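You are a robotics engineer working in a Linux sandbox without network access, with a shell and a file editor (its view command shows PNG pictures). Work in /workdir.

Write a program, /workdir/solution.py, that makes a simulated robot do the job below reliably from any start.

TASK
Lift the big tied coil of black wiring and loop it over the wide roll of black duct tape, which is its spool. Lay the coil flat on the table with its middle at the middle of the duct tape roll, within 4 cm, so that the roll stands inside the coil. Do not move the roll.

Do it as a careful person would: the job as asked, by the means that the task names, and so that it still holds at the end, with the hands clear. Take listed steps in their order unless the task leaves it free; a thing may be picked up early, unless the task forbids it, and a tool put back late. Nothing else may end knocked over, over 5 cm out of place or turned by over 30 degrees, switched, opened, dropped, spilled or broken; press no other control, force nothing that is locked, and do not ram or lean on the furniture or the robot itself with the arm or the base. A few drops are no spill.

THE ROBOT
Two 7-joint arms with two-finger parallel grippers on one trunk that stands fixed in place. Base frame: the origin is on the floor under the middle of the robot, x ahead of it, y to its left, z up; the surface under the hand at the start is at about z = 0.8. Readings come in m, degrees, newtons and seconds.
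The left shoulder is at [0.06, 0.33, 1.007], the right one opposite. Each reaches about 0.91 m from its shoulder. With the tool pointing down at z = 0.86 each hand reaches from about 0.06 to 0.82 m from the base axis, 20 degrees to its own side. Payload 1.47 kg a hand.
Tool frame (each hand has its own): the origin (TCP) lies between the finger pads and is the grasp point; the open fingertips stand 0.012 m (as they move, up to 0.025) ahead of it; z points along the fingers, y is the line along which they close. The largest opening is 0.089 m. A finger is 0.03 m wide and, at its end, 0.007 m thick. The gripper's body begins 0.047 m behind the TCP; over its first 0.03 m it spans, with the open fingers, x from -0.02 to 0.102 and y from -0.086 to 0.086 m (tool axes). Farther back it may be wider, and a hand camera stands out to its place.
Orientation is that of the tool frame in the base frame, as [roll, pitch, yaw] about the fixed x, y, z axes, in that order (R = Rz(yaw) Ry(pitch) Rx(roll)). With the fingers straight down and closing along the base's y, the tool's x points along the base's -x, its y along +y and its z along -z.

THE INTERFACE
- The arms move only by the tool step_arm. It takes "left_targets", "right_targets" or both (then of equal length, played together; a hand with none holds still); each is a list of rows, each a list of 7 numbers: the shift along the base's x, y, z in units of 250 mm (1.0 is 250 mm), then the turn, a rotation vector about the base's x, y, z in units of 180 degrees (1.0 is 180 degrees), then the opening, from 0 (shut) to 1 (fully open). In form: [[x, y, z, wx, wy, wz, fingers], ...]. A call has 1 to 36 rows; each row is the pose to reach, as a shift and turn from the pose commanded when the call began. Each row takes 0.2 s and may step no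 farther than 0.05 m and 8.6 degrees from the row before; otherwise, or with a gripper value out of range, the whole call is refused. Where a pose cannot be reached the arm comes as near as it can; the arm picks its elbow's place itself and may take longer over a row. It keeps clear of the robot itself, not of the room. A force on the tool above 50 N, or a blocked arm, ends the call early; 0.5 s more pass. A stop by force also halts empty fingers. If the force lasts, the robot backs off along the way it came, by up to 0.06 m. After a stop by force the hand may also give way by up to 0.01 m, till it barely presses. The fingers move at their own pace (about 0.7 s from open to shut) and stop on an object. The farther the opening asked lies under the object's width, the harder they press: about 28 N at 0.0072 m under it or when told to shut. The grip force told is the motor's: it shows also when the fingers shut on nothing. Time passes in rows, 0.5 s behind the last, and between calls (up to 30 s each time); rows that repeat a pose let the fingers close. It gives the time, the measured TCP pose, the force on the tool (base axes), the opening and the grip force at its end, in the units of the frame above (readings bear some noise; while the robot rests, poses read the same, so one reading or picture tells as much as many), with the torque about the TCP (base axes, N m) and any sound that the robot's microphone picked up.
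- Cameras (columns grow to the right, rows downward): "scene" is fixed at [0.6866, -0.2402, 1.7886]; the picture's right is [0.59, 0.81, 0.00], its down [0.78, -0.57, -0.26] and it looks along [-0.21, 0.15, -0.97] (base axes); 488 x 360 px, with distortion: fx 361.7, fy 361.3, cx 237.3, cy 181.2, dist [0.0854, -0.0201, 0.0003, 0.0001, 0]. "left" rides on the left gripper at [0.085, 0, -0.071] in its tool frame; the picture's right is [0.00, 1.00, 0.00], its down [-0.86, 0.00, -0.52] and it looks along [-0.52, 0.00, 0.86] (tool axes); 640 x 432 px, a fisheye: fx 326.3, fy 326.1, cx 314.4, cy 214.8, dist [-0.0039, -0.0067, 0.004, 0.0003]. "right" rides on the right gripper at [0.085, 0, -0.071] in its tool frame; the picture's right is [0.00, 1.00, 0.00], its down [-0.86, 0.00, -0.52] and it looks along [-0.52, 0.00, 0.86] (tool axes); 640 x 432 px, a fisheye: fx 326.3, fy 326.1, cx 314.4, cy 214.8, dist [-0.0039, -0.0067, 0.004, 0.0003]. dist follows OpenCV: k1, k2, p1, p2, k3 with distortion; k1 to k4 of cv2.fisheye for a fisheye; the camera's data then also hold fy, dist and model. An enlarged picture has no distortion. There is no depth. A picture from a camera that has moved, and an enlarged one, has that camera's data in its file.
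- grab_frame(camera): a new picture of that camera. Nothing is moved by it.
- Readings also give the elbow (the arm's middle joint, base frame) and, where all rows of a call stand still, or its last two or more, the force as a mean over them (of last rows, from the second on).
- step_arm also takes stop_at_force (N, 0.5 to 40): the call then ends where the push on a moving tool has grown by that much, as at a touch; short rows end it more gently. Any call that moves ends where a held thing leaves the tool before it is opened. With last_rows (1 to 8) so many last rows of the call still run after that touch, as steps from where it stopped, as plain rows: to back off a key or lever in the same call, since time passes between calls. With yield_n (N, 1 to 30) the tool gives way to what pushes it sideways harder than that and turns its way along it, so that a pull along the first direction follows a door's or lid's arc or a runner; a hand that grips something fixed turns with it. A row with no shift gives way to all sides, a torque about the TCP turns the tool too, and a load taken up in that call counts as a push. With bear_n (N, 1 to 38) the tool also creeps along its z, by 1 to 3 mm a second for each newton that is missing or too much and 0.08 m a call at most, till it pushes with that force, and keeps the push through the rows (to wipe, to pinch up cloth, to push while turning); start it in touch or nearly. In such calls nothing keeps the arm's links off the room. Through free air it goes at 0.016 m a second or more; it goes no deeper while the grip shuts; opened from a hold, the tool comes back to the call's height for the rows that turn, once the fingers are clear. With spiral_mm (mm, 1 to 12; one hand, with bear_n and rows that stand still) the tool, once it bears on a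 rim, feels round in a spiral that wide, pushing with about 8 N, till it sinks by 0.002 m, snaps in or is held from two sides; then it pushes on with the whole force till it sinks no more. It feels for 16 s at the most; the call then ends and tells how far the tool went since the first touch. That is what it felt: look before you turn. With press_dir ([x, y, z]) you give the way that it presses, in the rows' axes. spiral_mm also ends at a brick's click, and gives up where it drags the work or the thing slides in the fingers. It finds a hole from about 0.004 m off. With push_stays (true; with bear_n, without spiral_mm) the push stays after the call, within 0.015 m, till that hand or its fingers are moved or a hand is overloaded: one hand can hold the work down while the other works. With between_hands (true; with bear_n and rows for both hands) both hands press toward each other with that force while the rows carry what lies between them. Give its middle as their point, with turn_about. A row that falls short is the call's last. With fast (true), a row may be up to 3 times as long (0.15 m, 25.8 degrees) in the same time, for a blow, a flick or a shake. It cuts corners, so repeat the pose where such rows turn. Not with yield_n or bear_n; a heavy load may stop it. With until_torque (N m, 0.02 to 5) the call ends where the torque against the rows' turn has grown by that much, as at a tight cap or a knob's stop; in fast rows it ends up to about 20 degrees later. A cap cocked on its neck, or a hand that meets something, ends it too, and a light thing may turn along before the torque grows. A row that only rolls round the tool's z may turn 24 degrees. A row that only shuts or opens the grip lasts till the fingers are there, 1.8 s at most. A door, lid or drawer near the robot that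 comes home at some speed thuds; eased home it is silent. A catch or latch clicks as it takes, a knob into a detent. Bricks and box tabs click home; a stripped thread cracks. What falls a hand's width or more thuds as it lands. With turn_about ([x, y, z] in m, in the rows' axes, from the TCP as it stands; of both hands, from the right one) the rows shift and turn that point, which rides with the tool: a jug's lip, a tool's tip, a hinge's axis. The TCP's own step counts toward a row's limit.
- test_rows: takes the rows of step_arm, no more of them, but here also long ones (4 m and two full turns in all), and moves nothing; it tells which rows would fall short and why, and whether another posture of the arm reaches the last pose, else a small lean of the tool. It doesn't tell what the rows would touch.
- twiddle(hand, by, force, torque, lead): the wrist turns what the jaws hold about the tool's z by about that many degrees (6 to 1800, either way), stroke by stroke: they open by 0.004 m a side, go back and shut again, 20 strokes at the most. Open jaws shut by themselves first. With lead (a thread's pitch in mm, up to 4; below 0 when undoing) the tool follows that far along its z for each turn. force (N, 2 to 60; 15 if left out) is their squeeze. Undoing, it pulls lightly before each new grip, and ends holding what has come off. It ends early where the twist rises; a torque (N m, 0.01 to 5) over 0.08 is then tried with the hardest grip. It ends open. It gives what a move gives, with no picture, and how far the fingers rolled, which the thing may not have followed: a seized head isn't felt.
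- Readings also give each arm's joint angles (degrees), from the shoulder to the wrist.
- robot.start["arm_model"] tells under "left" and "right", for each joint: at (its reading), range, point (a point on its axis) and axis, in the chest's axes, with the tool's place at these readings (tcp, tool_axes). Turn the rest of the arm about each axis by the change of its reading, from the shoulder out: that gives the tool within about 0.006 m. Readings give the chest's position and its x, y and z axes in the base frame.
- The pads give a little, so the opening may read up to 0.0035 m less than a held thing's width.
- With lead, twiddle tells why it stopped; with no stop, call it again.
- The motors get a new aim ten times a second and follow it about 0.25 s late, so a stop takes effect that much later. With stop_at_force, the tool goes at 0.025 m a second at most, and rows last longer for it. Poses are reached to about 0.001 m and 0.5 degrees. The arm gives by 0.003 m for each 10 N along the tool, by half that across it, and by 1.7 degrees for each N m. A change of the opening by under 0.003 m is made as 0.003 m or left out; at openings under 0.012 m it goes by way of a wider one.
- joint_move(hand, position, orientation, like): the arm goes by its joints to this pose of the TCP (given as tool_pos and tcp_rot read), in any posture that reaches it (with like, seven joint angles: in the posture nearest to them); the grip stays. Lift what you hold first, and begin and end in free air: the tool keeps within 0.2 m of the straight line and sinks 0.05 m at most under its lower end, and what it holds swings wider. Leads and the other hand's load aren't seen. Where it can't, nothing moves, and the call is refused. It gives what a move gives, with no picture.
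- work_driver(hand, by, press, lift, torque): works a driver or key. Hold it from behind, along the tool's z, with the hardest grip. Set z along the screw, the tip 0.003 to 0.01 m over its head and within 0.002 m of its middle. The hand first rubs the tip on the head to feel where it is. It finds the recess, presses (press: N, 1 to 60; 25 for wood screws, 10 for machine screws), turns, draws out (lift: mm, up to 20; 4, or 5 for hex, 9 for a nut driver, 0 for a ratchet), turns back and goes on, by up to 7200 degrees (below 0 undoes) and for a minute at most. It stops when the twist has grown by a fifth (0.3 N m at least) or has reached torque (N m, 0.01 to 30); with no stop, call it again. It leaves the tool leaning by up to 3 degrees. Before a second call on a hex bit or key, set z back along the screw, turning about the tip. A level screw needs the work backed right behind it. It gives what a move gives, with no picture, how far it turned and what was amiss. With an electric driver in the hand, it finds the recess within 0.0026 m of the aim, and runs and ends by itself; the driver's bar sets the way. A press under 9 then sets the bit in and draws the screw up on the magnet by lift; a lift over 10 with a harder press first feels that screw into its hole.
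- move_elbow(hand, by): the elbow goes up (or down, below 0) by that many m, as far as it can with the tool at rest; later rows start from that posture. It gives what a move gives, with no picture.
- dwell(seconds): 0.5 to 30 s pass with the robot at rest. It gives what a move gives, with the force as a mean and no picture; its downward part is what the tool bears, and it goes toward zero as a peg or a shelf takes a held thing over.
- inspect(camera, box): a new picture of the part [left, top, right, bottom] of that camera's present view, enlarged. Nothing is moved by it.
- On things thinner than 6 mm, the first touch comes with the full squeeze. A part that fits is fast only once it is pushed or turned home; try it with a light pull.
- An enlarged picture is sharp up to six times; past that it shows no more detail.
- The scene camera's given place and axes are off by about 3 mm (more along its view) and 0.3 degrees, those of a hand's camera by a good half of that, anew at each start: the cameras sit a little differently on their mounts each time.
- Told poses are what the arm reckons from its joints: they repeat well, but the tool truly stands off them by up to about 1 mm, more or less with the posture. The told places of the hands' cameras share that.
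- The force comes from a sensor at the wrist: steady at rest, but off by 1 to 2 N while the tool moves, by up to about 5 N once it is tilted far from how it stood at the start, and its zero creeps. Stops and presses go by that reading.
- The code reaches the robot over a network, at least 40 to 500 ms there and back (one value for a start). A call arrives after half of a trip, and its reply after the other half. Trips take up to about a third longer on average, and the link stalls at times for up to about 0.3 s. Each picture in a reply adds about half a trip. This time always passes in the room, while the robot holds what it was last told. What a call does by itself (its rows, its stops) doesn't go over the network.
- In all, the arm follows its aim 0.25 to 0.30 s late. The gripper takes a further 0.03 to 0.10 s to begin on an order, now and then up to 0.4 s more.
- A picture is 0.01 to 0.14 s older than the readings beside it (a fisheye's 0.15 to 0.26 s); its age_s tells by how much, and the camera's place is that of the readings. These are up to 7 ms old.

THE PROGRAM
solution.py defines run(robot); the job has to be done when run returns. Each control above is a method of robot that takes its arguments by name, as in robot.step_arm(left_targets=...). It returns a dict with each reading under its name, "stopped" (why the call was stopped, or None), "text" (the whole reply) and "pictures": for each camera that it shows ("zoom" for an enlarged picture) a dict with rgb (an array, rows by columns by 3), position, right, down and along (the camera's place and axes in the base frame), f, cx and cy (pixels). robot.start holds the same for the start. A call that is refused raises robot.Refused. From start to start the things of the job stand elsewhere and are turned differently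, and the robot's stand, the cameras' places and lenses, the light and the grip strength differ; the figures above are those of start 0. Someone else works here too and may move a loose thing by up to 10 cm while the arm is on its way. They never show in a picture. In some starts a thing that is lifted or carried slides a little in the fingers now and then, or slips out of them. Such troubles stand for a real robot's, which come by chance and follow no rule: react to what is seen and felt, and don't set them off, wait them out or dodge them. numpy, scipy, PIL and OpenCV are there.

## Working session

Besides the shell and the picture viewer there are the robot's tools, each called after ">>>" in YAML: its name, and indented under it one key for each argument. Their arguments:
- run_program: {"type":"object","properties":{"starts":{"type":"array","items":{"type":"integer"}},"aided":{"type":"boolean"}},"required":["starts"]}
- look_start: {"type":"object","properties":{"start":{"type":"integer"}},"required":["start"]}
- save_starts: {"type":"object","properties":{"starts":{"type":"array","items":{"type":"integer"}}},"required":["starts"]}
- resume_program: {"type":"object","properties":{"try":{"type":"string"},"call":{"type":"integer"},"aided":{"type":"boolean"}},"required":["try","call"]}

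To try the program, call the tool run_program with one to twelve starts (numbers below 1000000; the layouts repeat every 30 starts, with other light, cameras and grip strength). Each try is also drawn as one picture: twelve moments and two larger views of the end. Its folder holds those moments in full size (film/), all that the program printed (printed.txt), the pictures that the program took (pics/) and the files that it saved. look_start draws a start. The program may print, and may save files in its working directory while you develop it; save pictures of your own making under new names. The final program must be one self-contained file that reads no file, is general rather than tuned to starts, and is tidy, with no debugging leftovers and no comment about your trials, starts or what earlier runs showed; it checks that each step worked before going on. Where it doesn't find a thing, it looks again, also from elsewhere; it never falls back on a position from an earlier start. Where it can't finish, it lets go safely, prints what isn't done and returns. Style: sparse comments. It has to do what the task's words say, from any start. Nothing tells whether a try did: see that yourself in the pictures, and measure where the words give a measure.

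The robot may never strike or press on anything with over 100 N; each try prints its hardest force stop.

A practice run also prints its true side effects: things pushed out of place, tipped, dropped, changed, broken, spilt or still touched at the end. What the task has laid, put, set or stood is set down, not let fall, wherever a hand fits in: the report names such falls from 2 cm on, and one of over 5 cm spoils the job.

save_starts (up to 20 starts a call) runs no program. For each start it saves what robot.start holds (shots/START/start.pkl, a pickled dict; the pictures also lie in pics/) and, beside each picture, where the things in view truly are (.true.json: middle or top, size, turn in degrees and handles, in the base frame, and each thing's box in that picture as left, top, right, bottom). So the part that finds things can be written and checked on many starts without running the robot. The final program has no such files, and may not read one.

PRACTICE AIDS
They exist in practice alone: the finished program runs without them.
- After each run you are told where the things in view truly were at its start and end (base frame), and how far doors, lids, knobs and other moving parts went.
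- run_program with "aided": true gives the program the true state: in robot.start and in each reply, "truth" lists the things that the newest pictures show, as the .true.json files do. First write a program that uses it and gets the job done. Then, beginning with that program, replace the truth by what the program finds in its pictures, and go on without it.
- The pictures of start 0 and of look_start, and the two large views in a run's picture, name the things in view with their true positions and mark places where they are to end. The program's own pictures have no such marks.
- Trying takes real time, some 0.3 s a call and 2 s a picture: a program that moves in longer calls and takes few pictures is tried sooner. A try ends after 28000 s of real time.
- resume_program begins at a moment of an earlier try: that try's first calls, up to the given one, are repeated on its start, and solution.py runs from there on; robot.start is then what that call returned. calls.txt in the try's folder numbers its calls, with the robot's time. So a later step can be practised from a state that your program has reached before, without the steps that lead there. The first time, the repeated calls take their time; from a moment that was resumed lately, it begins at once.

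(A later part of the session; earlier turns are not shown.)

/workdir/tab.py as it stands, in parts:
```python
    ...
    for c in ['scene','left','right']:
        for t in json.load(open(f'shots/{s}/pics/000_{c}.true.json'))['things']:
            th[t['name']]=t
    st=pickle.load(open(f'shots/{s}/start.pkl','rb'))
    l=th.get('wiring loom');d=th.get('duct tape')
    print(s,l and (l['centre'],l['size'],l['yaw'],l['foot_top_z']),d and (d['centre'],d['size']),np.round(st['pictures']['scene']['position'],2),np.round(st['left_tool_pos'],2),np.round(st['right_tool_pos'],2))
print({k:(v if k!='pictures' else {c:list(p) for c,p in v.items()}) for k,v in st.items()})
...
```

View /workdir/pics/m0.png

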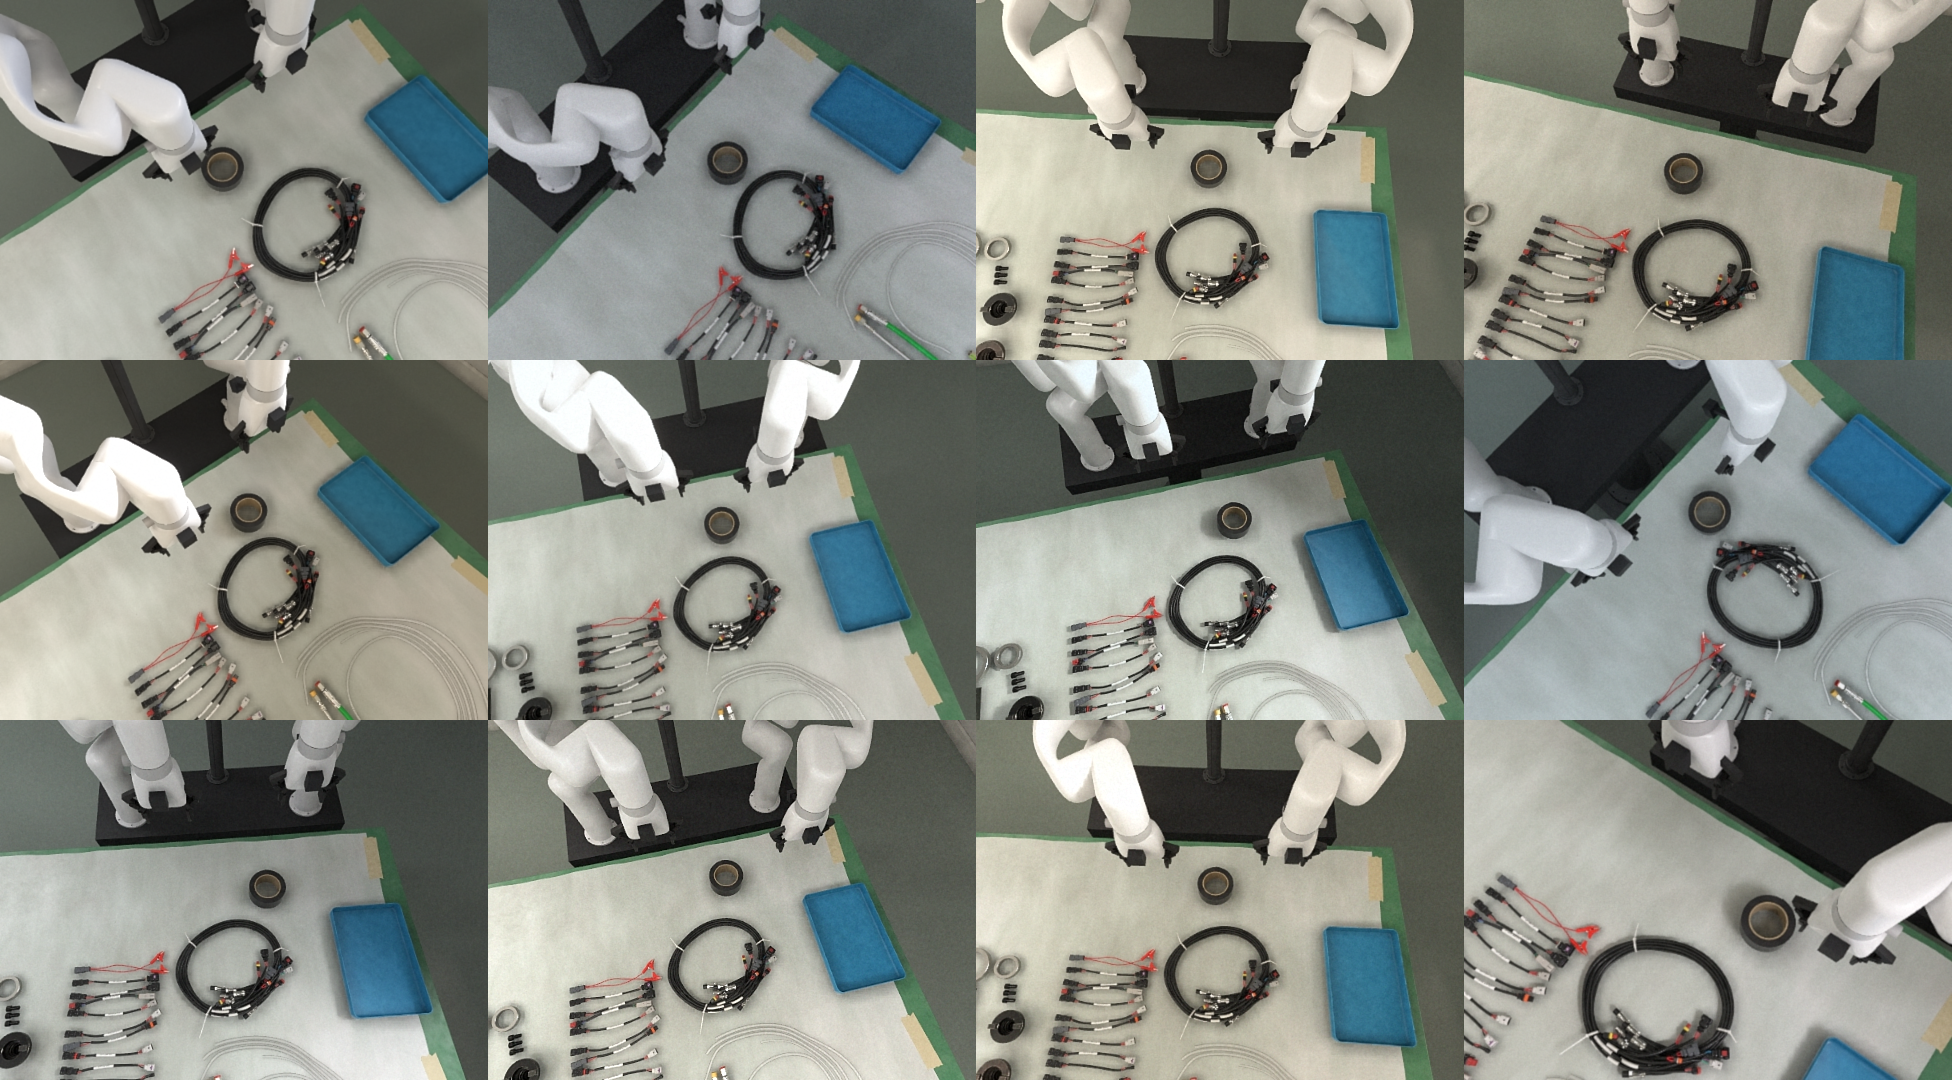

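View /workdir/pics/m12.png

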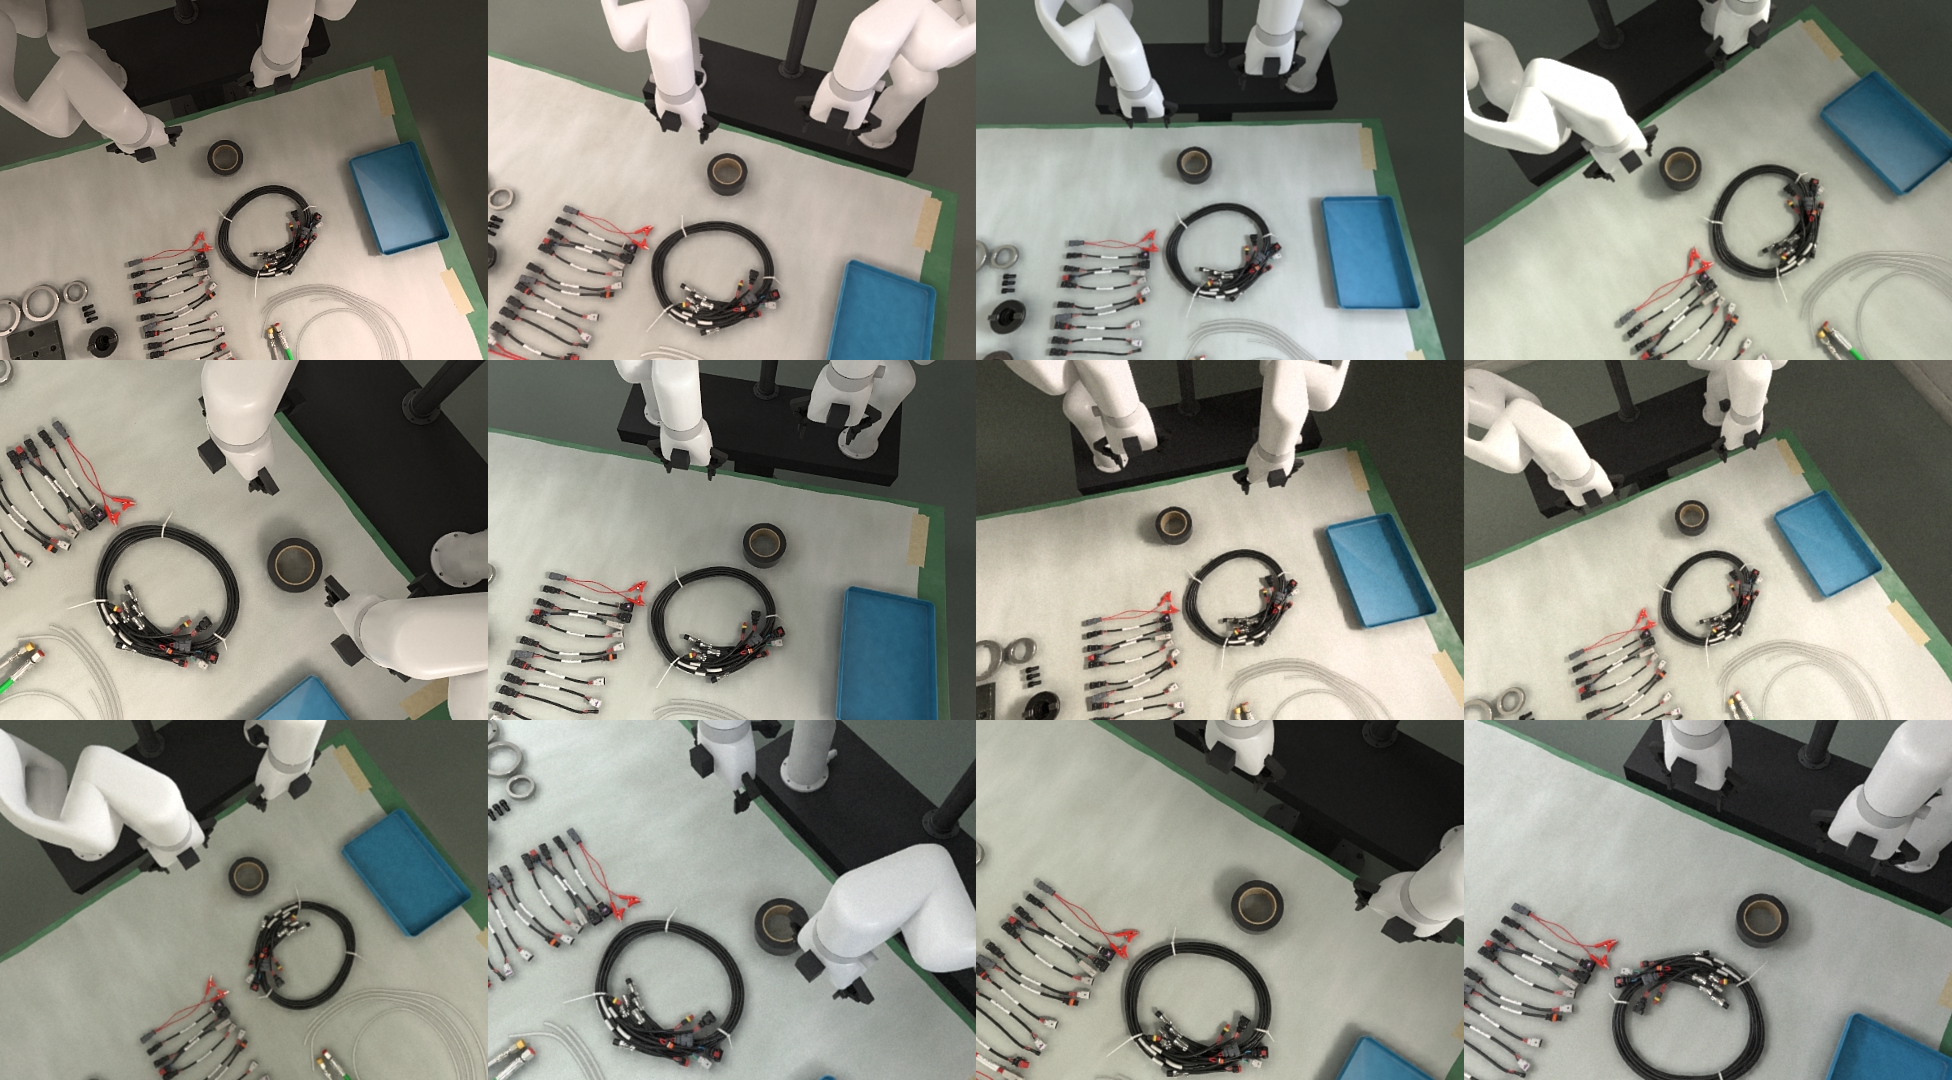

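View /workdir/pics/m24.png

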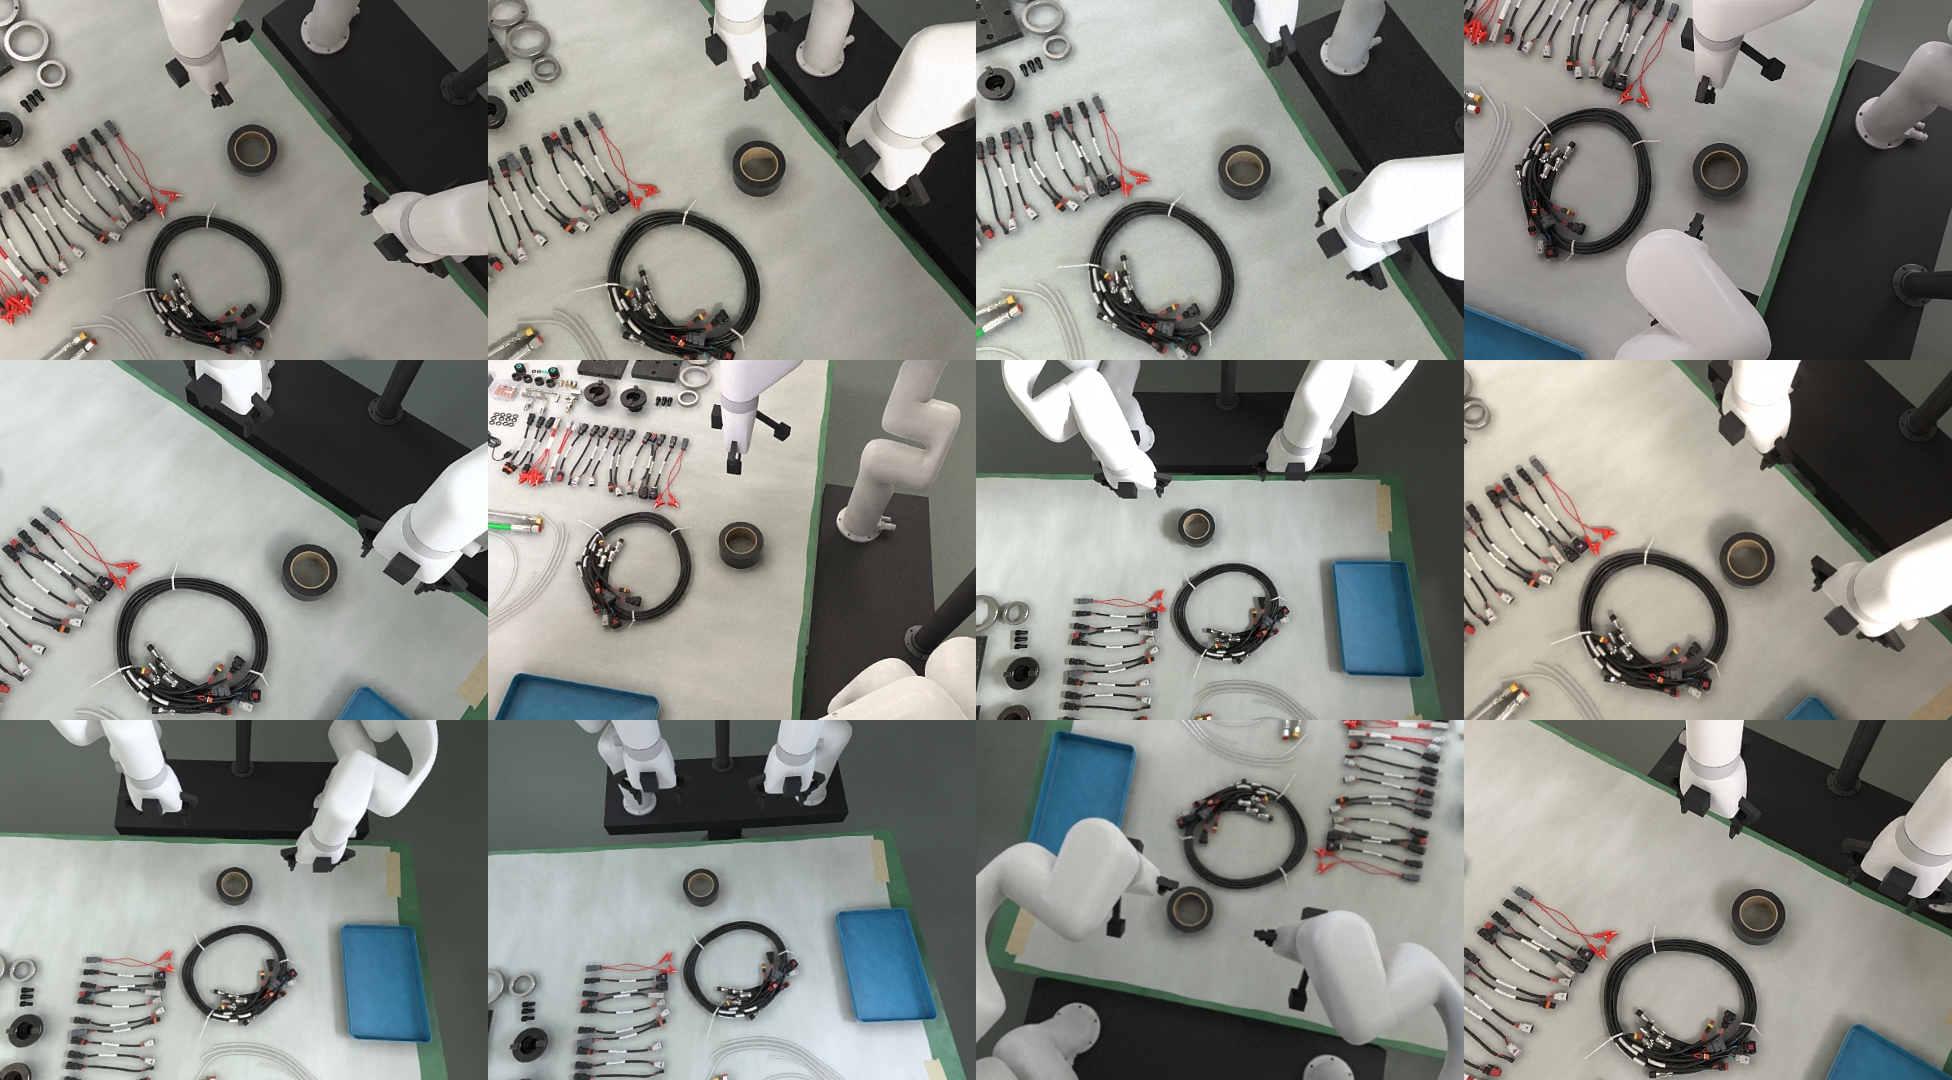

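```bash
cd /workdir; cat > geo.py <<'E'
import numpy as np, cv2, pickle, json
def project(pic,P):
    d=np.asarray(P,float)-pic['position']
    x,y,z=d@np.array(pic['right']),d@np.array(pic['down']),d@np.array(pic['along'])
    k=list(pic.get('dist') or [0]*5)
    if pic.get('model')=='fisheye':
        r=np.hypot(x,y)+1e-12; t=np.arctan2(r,z)
        td=t*(1+k[0]*t**2+k[1]*t**4+k[2]*t**6+k[3]*t**8)
        a,b=td*x/r,td*y/r; ok=t<1.1
    else:
        ok=z>0.01; z=np.maximum(z,0.01)
        x,y=x/z,y/z; r2=x*x+y*y
        s=1+k[0]*r2+k[1]*r2**2+k[4]*r2**3
        a=x*s+2*k[2]*x*y+k[3]*(r2+2*x*x); b=y*s+k[2]*(r2+2*y*y)+2*k[3]*x*y
        ok=ok&(r2<1.5)
    u=pic['f']*a+pic['cx']; v=pic.get('fy',pic['f'])*b+pic['cy']
    h,w=pic['rgb'].shape[:2]
    return u,v,ok&(u>=0)&(u<=w-1)&(v>=0)&(v<=h-1)
def ortho(pic,c,half,z,res):
    g=np.arange(-half,half+1e-9,res)
    X,Y=np.meshgrid(c[0]-g,c[1]-g,indexing='ij')
    u,v,ok=project(pic,np.stack([X,Y,np.full_like(X,z)],-1))
    im=cv2.remap(np.ascontiguousarray(pic['rgb']),u.astype('f4'),v.astype('f4'),cv2.INTER_CUBIC)
    im[~ok]=(255,0,255)
    return im
def load(s):
    st=pickle.load(open(f'shots/{s}/start.pkl','rb'));th={}
    for c in ['scene','left','right']:
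        for t in json.load(open(f'shots/{s}/pics/000_{c}.true.json'))['things']: th[t['name']]=t
    return st,th
def loadpic(p):
    d=json.load(open(p.replace('.png','.json'))); d['rgb']=cv2.imread(p)[:,:,::-1].copy(); return d
E
python3 - <<'E'
from geo import *
ims=[]
for s in [25,16,26,7,20,23]:
    st,th=load(s); c=th['wiring loom']['centre']
    im=ortho(st['pictures']['scene'],c,0.21,0.818,0.0007)
    for k in range(-4,5):
        p=int(300+k*0.05/0.0007); col=(255,0,0) if k==0 else (0,200,200)
        cv2.line(im,(p,0),(p,600),col,1);cv2.line(im,(0,p),(600,p),col,1)
    cv2.circle(im,(300,300),int(0.0575/0.0007),(0,255,0),1)
    ims.append(im)
cv2.imwrite('pics/o.png',np.vstack([np.hstack(ims[:3]),np.hstack(ims[3:])])[:,:,::-1])
E
```

```text
Traceback (most recent call last):
  File "<stdin>", line 5, in <module>
  File "/workdir/geo.py", line 22, in ortho
    u,v,ok=project(pic,np.stack([X,Y,np.full_like(X,z)],-1))
           ~~~~~~~^^^^^^^^^^^^^^^^^^^^^^^^^^^^^^^^^^^^^^^^^^
  File "/workdir/geo.py", line 5, in project
    k=list(pic.get('dist') or [0]*5)
           ^^^^^^^^^^^^^^^^^^^^^^^^
ValueError: The truth value of an array with more than one element is ambiguous. Use a.any() or a.all()
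```

View /workdir/pics/o.png

```text
The path /workdir/pics/o.png does not exist. Please provide a valid path.
```

```bash
cd /workdir; sed -i "s/k=list(pic.get('dist') or \[0\]\*5)/k=pic.get('dist'); k=[0]*5 if k is None else list(k)/" geo.py
python3 - <<'E'
from geo import *
ims=[]
for s in [25,16,26,7,20,23]:
    st,th=load(s); c=th['wiring loom']['centre']
    im=ortho(st['pictures']['scene'],c,0.21,0.818,0.0007)
    for k in range(-4,5):
        p=int(300+k*0.05/0.0007); col=(255,0,0) if k==0 else (0,200,200)
        cv2.line(im,(p,0),(p,600),col,1);cv2.line(im,(0,p),(600,p),col,1)
    cv2.circle(im,(300,300),int(0.0575/0.0007),(0,255,0),1)
    ims.append(im)
cv2.imwrite('pics/o.png',np.vstack([np.hstack(ims[:3]),np.hstack(ims[3:])])[:,:,::-1])
E
```

```text
(no output)
```

View /workdir/pics/o.png

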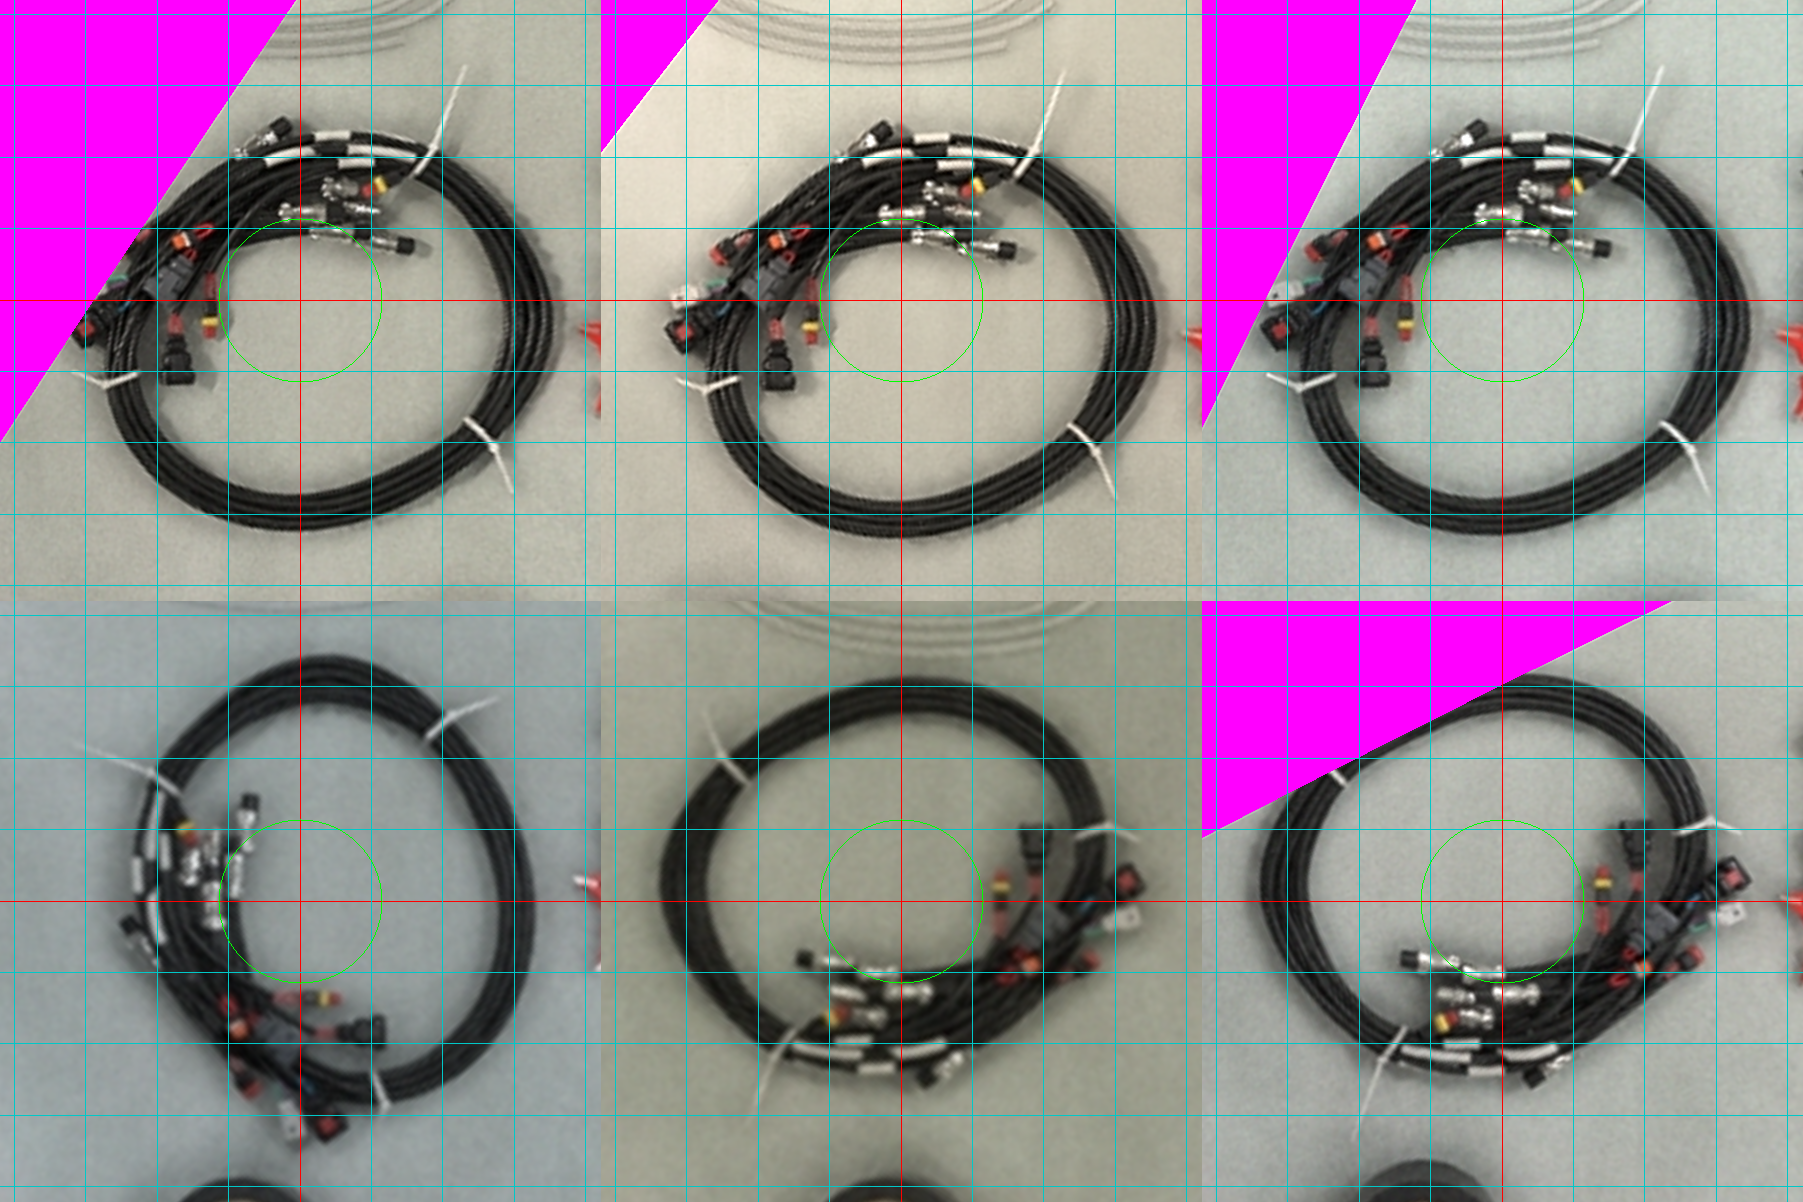

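```bash
cd /workdir; cat > solution.py <<'E'
import numpy as np
from scipy.spatial.transform import Rotation as Rot
H=('left','right')
class A:
    def __init__(s,robot):
        s.r=robot; s.now=robot.start
    def pose(s,h):
        return np.array(s.now[h+'_tool_pos']),Rot.from_euler('xyz',s.now[h+'_tcp_rot'],degrees=True)
    def go(s,goals,step=0.04,**kw):
        d={};n=1
        for h,(p,R,g) in goals.items():
            p0,R0=s.pose(h)
            d[h]=(np.array(p)-p0,(R*R0.inv()).as_rotvec(degrees=True),g)
        return s.rel(d,step,**kw)
    def rel(s,d,step=0.04,**kw):
        n=1
        for dp,w,g in d.values():
            n=max(n,int(np.ceil(max(np.linalg.norm(dp)/step,np.linalg.norm(w)/8))))
        a={h+'_targets':[[*map(float,np.array(dp)*i/n/0.25),*map(float,np.array(w)*i/n/180),g] for i in range(1,n+1)] for h,(dp,w,g) in d.items()}
        s.now=s.r.step_arm(**a,**kw); s.show(); return s.now
    def show(s):
        n=s.now
        print(n['clock'],n['stopped'],list(n.get('pictures',{})))
        for h in H: print('  ',h,n[h+'_tool_pos'],n[h+'_tcp_rot'],'F',n[h+'_wrist_force'],'M',n[h+'_moment'],n[h+'_gripper_width'],n[h+'_grasp_force'],n[h+'_joint angles'])
    def look(s):
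        for c in ('scene','left','right'):
            r=s.r.grab_frame(camera=c)
            if c=='scene':
                for t in r.get('truth',[]):
                    if t['name'] in('wiring loom','duct tape'): print(t)
def down(yaw): return Rot.from_euler('xyz',[180,0,180+yaw],degrees=True)
def run(robot):
    a=A(robot)
    T={t['name']:t for t in robot.start['truth']}
    c=np.array(T['wiring loom']['centre']); t=np.array(T['duct tape']['centre'])
    b=T['wiring loom']['box']
    r=robot.inspect(camera='scene',box=[240,160,380,300]); print(r['text']); print({k:(v.shape if k=='rgb' else v) for k,v in r['pictures']['zoom'].items()})
    L=c+[-0.095,0.112,0];R=c+[0.0,-0.158,0]
    L[2]=R[2]=0.828
    up=np.array([0,0,0.1]);Z=[0,0,0]
    a.go({'left':(L+up,down(28),0.65),'right':(R+up,down(8),0.65)})
    print(a.now['text'])
    a.look()
    a.go({'left':(L,down(28),0.65),'right':(R,down(8),0.65)},step=0.02)
    a.rel({h:([0,0,-0.02],Z,0.65) for h in H},stop_at_force=4)
    a.rel({h:([0,0,0.008],Z,0.65) for h in H})
    a.rel({h:(Z,Z,0) for h in H})
    a.now=robot.dwell(seconds=0.5);a.show()
    a.look()
    a.rel({h:([0,0,0.03],Z,0) for h in H},step=0.01)
    a.now=robot.dwell(seconds=0.5);a.show()
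    a.look()
    a.rel({h:([0,0,0.05],Z,0) for h in H},step=0.01)
    a.now=robot.dwell(seconds=2);a.show()
    a.look()
    d=t-(c+[-0.027,-0.011,0]);d[2]=0
    a.rel({h:(d,Z,0) for h in H},step=0.02)
    a.look()
    a.rel({h:([0,0,-0.08],Z,0) for h in H},step=0.01)
    a.look()
    a.rel({h:(Z,Z,0.6) for h in H})
    a.rel({h:([0,0,0.2],Z,0.6) for h in H})
    a.look()
E
```

```text
(no output)
```

>>> run_program:
  starts: [0]
  aided: true

```text
start 0: the program crashed; ended at 0 s after 0 calls; force stops 0; side effects: none; picture: runs/003_start0/film.png
truly, at the start (base frame, m): wiring loom middle [0.7, 0.005, 0.818], turned -90.0 degrees; table edge strip top [0.37, -0.35, 0.8], turned -90.0 degrees; duct tape middle [0.426, -0.102, 0.824], turned -90.0 degrees; clip jaw lever middle [0.635, -0.21, 0.804], turned to -0.0 degrees (shut 0.0, open 26.0); crocodile clip middle [0.635, -0.223, 0.804], turned -90.0 degrees; clip jaw lever middle [0.67, -0.204, 0.804], turned to -0.0 degrees (shut 0.0, open 26.0); crocodile clip middle [0.676, -0.213, 0.804], turned -90.0 degrees; two-clip lead middle [0.654, -0.323, 0.802]; A15 big round plug middle [0.694, -0.236, 0.809], turned 5.0 degrees; two-clip lead middle [0.661, -0.325, 0.803]; A14 big round plug middle [0.72, -0.239, 0.809], turned -1.0 degrees; A15 unit injector lead middle [0.695, -0.329, 0.804]; sensor lead housing middle [0.743, -0.254, 0.807], turned -4.0 degrees; two-clip lead housing middle [0.651, -0.434, 0.808], turned -179.0 degrees; A14 unit pump lead middle [0.727, -0.328, 0.804]; A12 grey plug middle [0.768, -0.243, 0.807], turned 20.0 degrees
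truly, at the end (base frame, m): wiring loom middle [0.7, 0.005, 0.818], turned -90.0 degrees; table edge strip top [0.37, -0.35, 0.8], turned -90.0 degrees; duct tape middle [0.426, -0.102, 0.824], turned -90.0 degrees; clip jaw lever middle [0.635, -0.21, 0.804], turned to -0.0 degrees (shut 0.0, open 26.0); crocodile clip middle [0.635, -0.223, 0.804], turned -90.0 degrees; clip jaw lever middle [0.67, -0.204, 0.804], turned to -0.0 degrees (shut 0.0, open 26.0); crocodile clip middle [0.676, -0.213, 0.804], turned -90.0 degrees; two-clip lead middle [0.654, -0.323, 0.802]; A15 big round plug middle [0.694, -0.236, 0.809], turned 5.0 degrees; two-clip lead middle [0.661, -0.325, 0.803]; A14 big round plug middle [0.72, -0.239, 0.809], turned -1.0 degrees; A15 unit injector lead middle [0.695, -0.329, 0.804]; sensor lead housing middle [0.743, -0.254, 0.807], turned -4.0 degrees; two-clip lead housing middle [0.651, -0.434, 0.808], turned -179.0 degrees; A14 unit pump lead middle [0.727, -0.328, 0.804]; A12 grey plug middle [0.768, -0.243, 0.807], turned 20.0 degrees
truly, parts that move: clip jaw lever turns from 0 (shut) to 26 (open) degrees: -0 at the start, -0 to -0 on the way, -0 at the end; clip jaw lever turns from 0 (shut) to 26 (open) degrees: -0 at the start, -0 to -0 on the way, -0 at the end
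Traceback (most recent call last):
  File "solution.py", line 36, in run
    b=T['wiring loom']['box']
      ~~~~~~~~~~~~~~~~^^^^^^^
KeyError: 'box'
```

```bash
cd /workdir; sed -i "/\['box'\]/d" solution.py
```

```text
(no output)
```

>>> run_program:
  starts: [0]
  aided: true

```text
start 0: the program ran to its end; ended at 37 s after 36 calls; force stops 1, the hardest at 63 N; side effects: packing tape was pushed out of place; picture: runs/004_start0/film.png
truly, at the start (base frame, m): wiring loom middle [0.7, 0.005, 0.818], turned -90.0 degrees; table edge strip top [0.37, -0.35, 0.8], turned -90.0 degrees; duct tape middle [0.426, -0.102, 0.824], turned -90.0 degrees; clip jaw lever middle [0.635, -0.21, 0.804], turned to -0.0 degrees (shut 0.0, open 26.0); crocodile clip middle [0.635, -0.223, 0.804], turned -90.0 degrees; clip jaw lever middle [0.67, -0.204, 0.804], turned to -0.0 degrees (shut 0.0, open 26.0); crocodile clip middle [0.676, -0.213, 0.804], turned -90.0 degrees; two-clip lead middle [0.654, -0.323, 0.802]; A15 big round plug middle [0.694, -0.236, 0.809], turned 5.0 degrees; two-clip lead middle [0.661, -0.325, 0.803]; A14 big round plug middle [0.72, -0.239, 0.809], turned -1.0 degrees; A15 unit injector lead middle [0.695, -0.329, 0.804]; sensor lead housing middle [0.743, -0.254, 0.807], turned -4.0 degrees; two-clip lead housing middle [0.651, -0.434, 0.808], turned -179.0 degrees; A14 unit pump lead middle [0.727, -0.328, 0.804]; A12 grey plug middle [0.768, -0.243, 0.807], turned 20.0 degrees
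truly, at the end (base frame, m): wiring loom middle [0.443, -0.096, 0.84], turned -94.0 degrees; table edge strip top [0.37, -0.35, 0.8], turned -90.0 degrees; duct tape middle [0.302, -0.108, 0.824], turned -164.0 degrees; crocodile clip middle [0.635, -0.223, 0.804], turned -90.0 degrees; clip jaw lever middle [0.635, -0.21, 0.804], turned to -0.0 degrees (shut 0.0, open 26.0); two-clip lead middle [0.654, -0.323, 0.802]; clip jaw lever middle [0.67, -0.204, 0.804], turned to -0.0 degrees (shut 0.0, open 26.0); two-clip lead middle [0.661, -0.325, 0.803]; crocodile clip middle [0.676, -0.213, 0.804], turned -90.0 degrees; A15 big round plug middle [0.694, -0.236, 0.809], turned 5.0 degrees; A15 unit injector lead middle [0.695, -0.329, 0.804]; A14 big round plug middle [0.72, -0.239, 0.809], turned -1.0 degrees; two-clip lead housing middle [0.651, -0.434, 0.808], turned -179.0 degrees; A14 unit pump lead middle [0.727, -0.328, 0.804]; sensor lead housing middle [0.743, -0.254, 0.807], turned -4.0 degrees; A15 lead housing middle [0.687, -0.428, 0.808], turned -180.0 degrees
truly, parts that move: clip jaw lever turns from 0 (shut) to 26 (open) degrees: -0 at the start, -0 to -0 on the way, -0 at the end; clip jaw lever turns from 0 (shut) to 26 (open) degrees: -0 at the start, -0 to -0 on the way, -0 at the end
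, -0.01] 0.0 22.4 [19.1, 43.1, -5.9, 64.7, 4.0, 72.6, -174.7]
{'name': 'wiring loom', 'centre': [0.693, 0.0, 0.856], 'size': [0.347, 0.329, 0.038], 'yaw': -94.0, 'tilt': 16, 'foot_top_z': [0.771, 0.94]}
25.9 None []
   left [0.358, 0.022, 0.911] [-179.4, 0.1, -150.4] F [2.2, 0.7, -1.8] M [-0.26, 0.04, 0.6] 0.0231 27.8 [52.9, -4.3, -6.9, 131.6, -0.6, 52.0, -104.0]
   right [0.4522, -0.2499, 0.9088] [-179.8, -0.1, -171.8] F [0.2, -0.2, -0.2] M [0.02, 0.03, 0.0] 0.0 22.8 [17.9, -8.9, -6.2, 136.7, -1.4, 52.3, -175.5]
{'name': 'wiring loom', 'centre': [0.448, -0.095, 0.856], 'size': [0.347, 0.329, 0.038], 'yaw': -93.0, 'tilt': 16, 'foot_top_z': [0.771, 0.941]}
{'name': 'duct tape', 'centre': [0.304, -0.109, 0.824], 'size': [0.115, 0.115, 0.048], 'yaw': -161.0, 'tilt': 0, 'foot_top_z': [0.8, 0.848]}
30.8 stopped in row 8 (right hand): the force on the tool passed its limit at 63 N (the readings are from after the stop); the commanded pose is now the measured one []
   left [0.358, 0.0232, 0.8739] [-179.5, -0.6, -151.5] F [-2.8, 4.7, 6.8] M [0.05, 0.17, -0.05] 0.0195 27.7 [51.8, -0.6, -6.3, 134.3, 0.9, 46.1, -106.5]
   right [0.4533, -0.2499, 0.8657] [-179.4, -0.8, -171.6] F [-1.6, -2.5, 5.5] M [-0.06, 0.12, 0.07] 0.0 22.3 [99.2, -37.9, -82.6, 136.0, -45.1, 60.2, -142.6]
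{'name': 'wiring loom', 'centre': [0.446, -0.1, 0.84], 'size': [0.347, 0.329, 0.038], 'yaw': -94.0, 'tilt': 11, 'foot_top_z': [0.783, 0.896]}
{'name': 'duct tape', 'centre': [0.305, -0.112, 0.824], 'size': [0.115, 0.115, 0.048], 'yaw': -163.0, 'tilt': 0, 'foot_top_z': [0.8, 0.848]}
34.1 None []
   left [0.3584, 0.0234, 0.8738] [-179.5, -0.9, -151.6] F [0.1, 0.3, 0.1] M [-0.05, 0.02, 0.0] 0.0533 0.1 [51.7, -0.6, -6.3, 134.2, 1.3, 46.2, -107.0]
   right [0.4537, -0.2498, 0.8652] [-179.3, -0.8, -171.6] F [0.1, -0.2, -0.1] M [0.02, 0.01, 0.0] 0.0528 0.1 [99.3, -37.8, -82.7, 135.9, -45.2, 60.1, -142.6]
35.9 None []
   left [0.359, 0.0225, 1.0692] [-179.2, -0.7, -151.1] F [0.4, -0.2, -0.2] M [0.03, 0.05, -0.01] 0.0533 0.1 [50.5, -10.3, -4.7, 111.3, 0.0, 78.4, -105.2]
   right [0.4538, -0.2491, 1.0643] [-179.7, -0.8, -171.7] F [0.2, -0.1, -0.1] M [0.03, 0.01, 0.0] 0.0528 0.1 [91.7, -37.9, -58.7, 113.7, -31.5, 89.4, -148.1]
{'name': 'wiring loom', 'centre': [0.443, -0.096, 0.84], 'size': [0.347, 0.329, 0.038], 'yaw': -94.0, 'tilt': 11, 'foot_top_z': [0.783, 0.897]}
{'name': 'duct tape', 'centre': [0.302, -0.108, 0.824], 'size': [0.115, 0.115, 0.048], 'yaw': -164.0, 'tilt': 0, 'foot_top_z': [0.8, 0.848]}
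```

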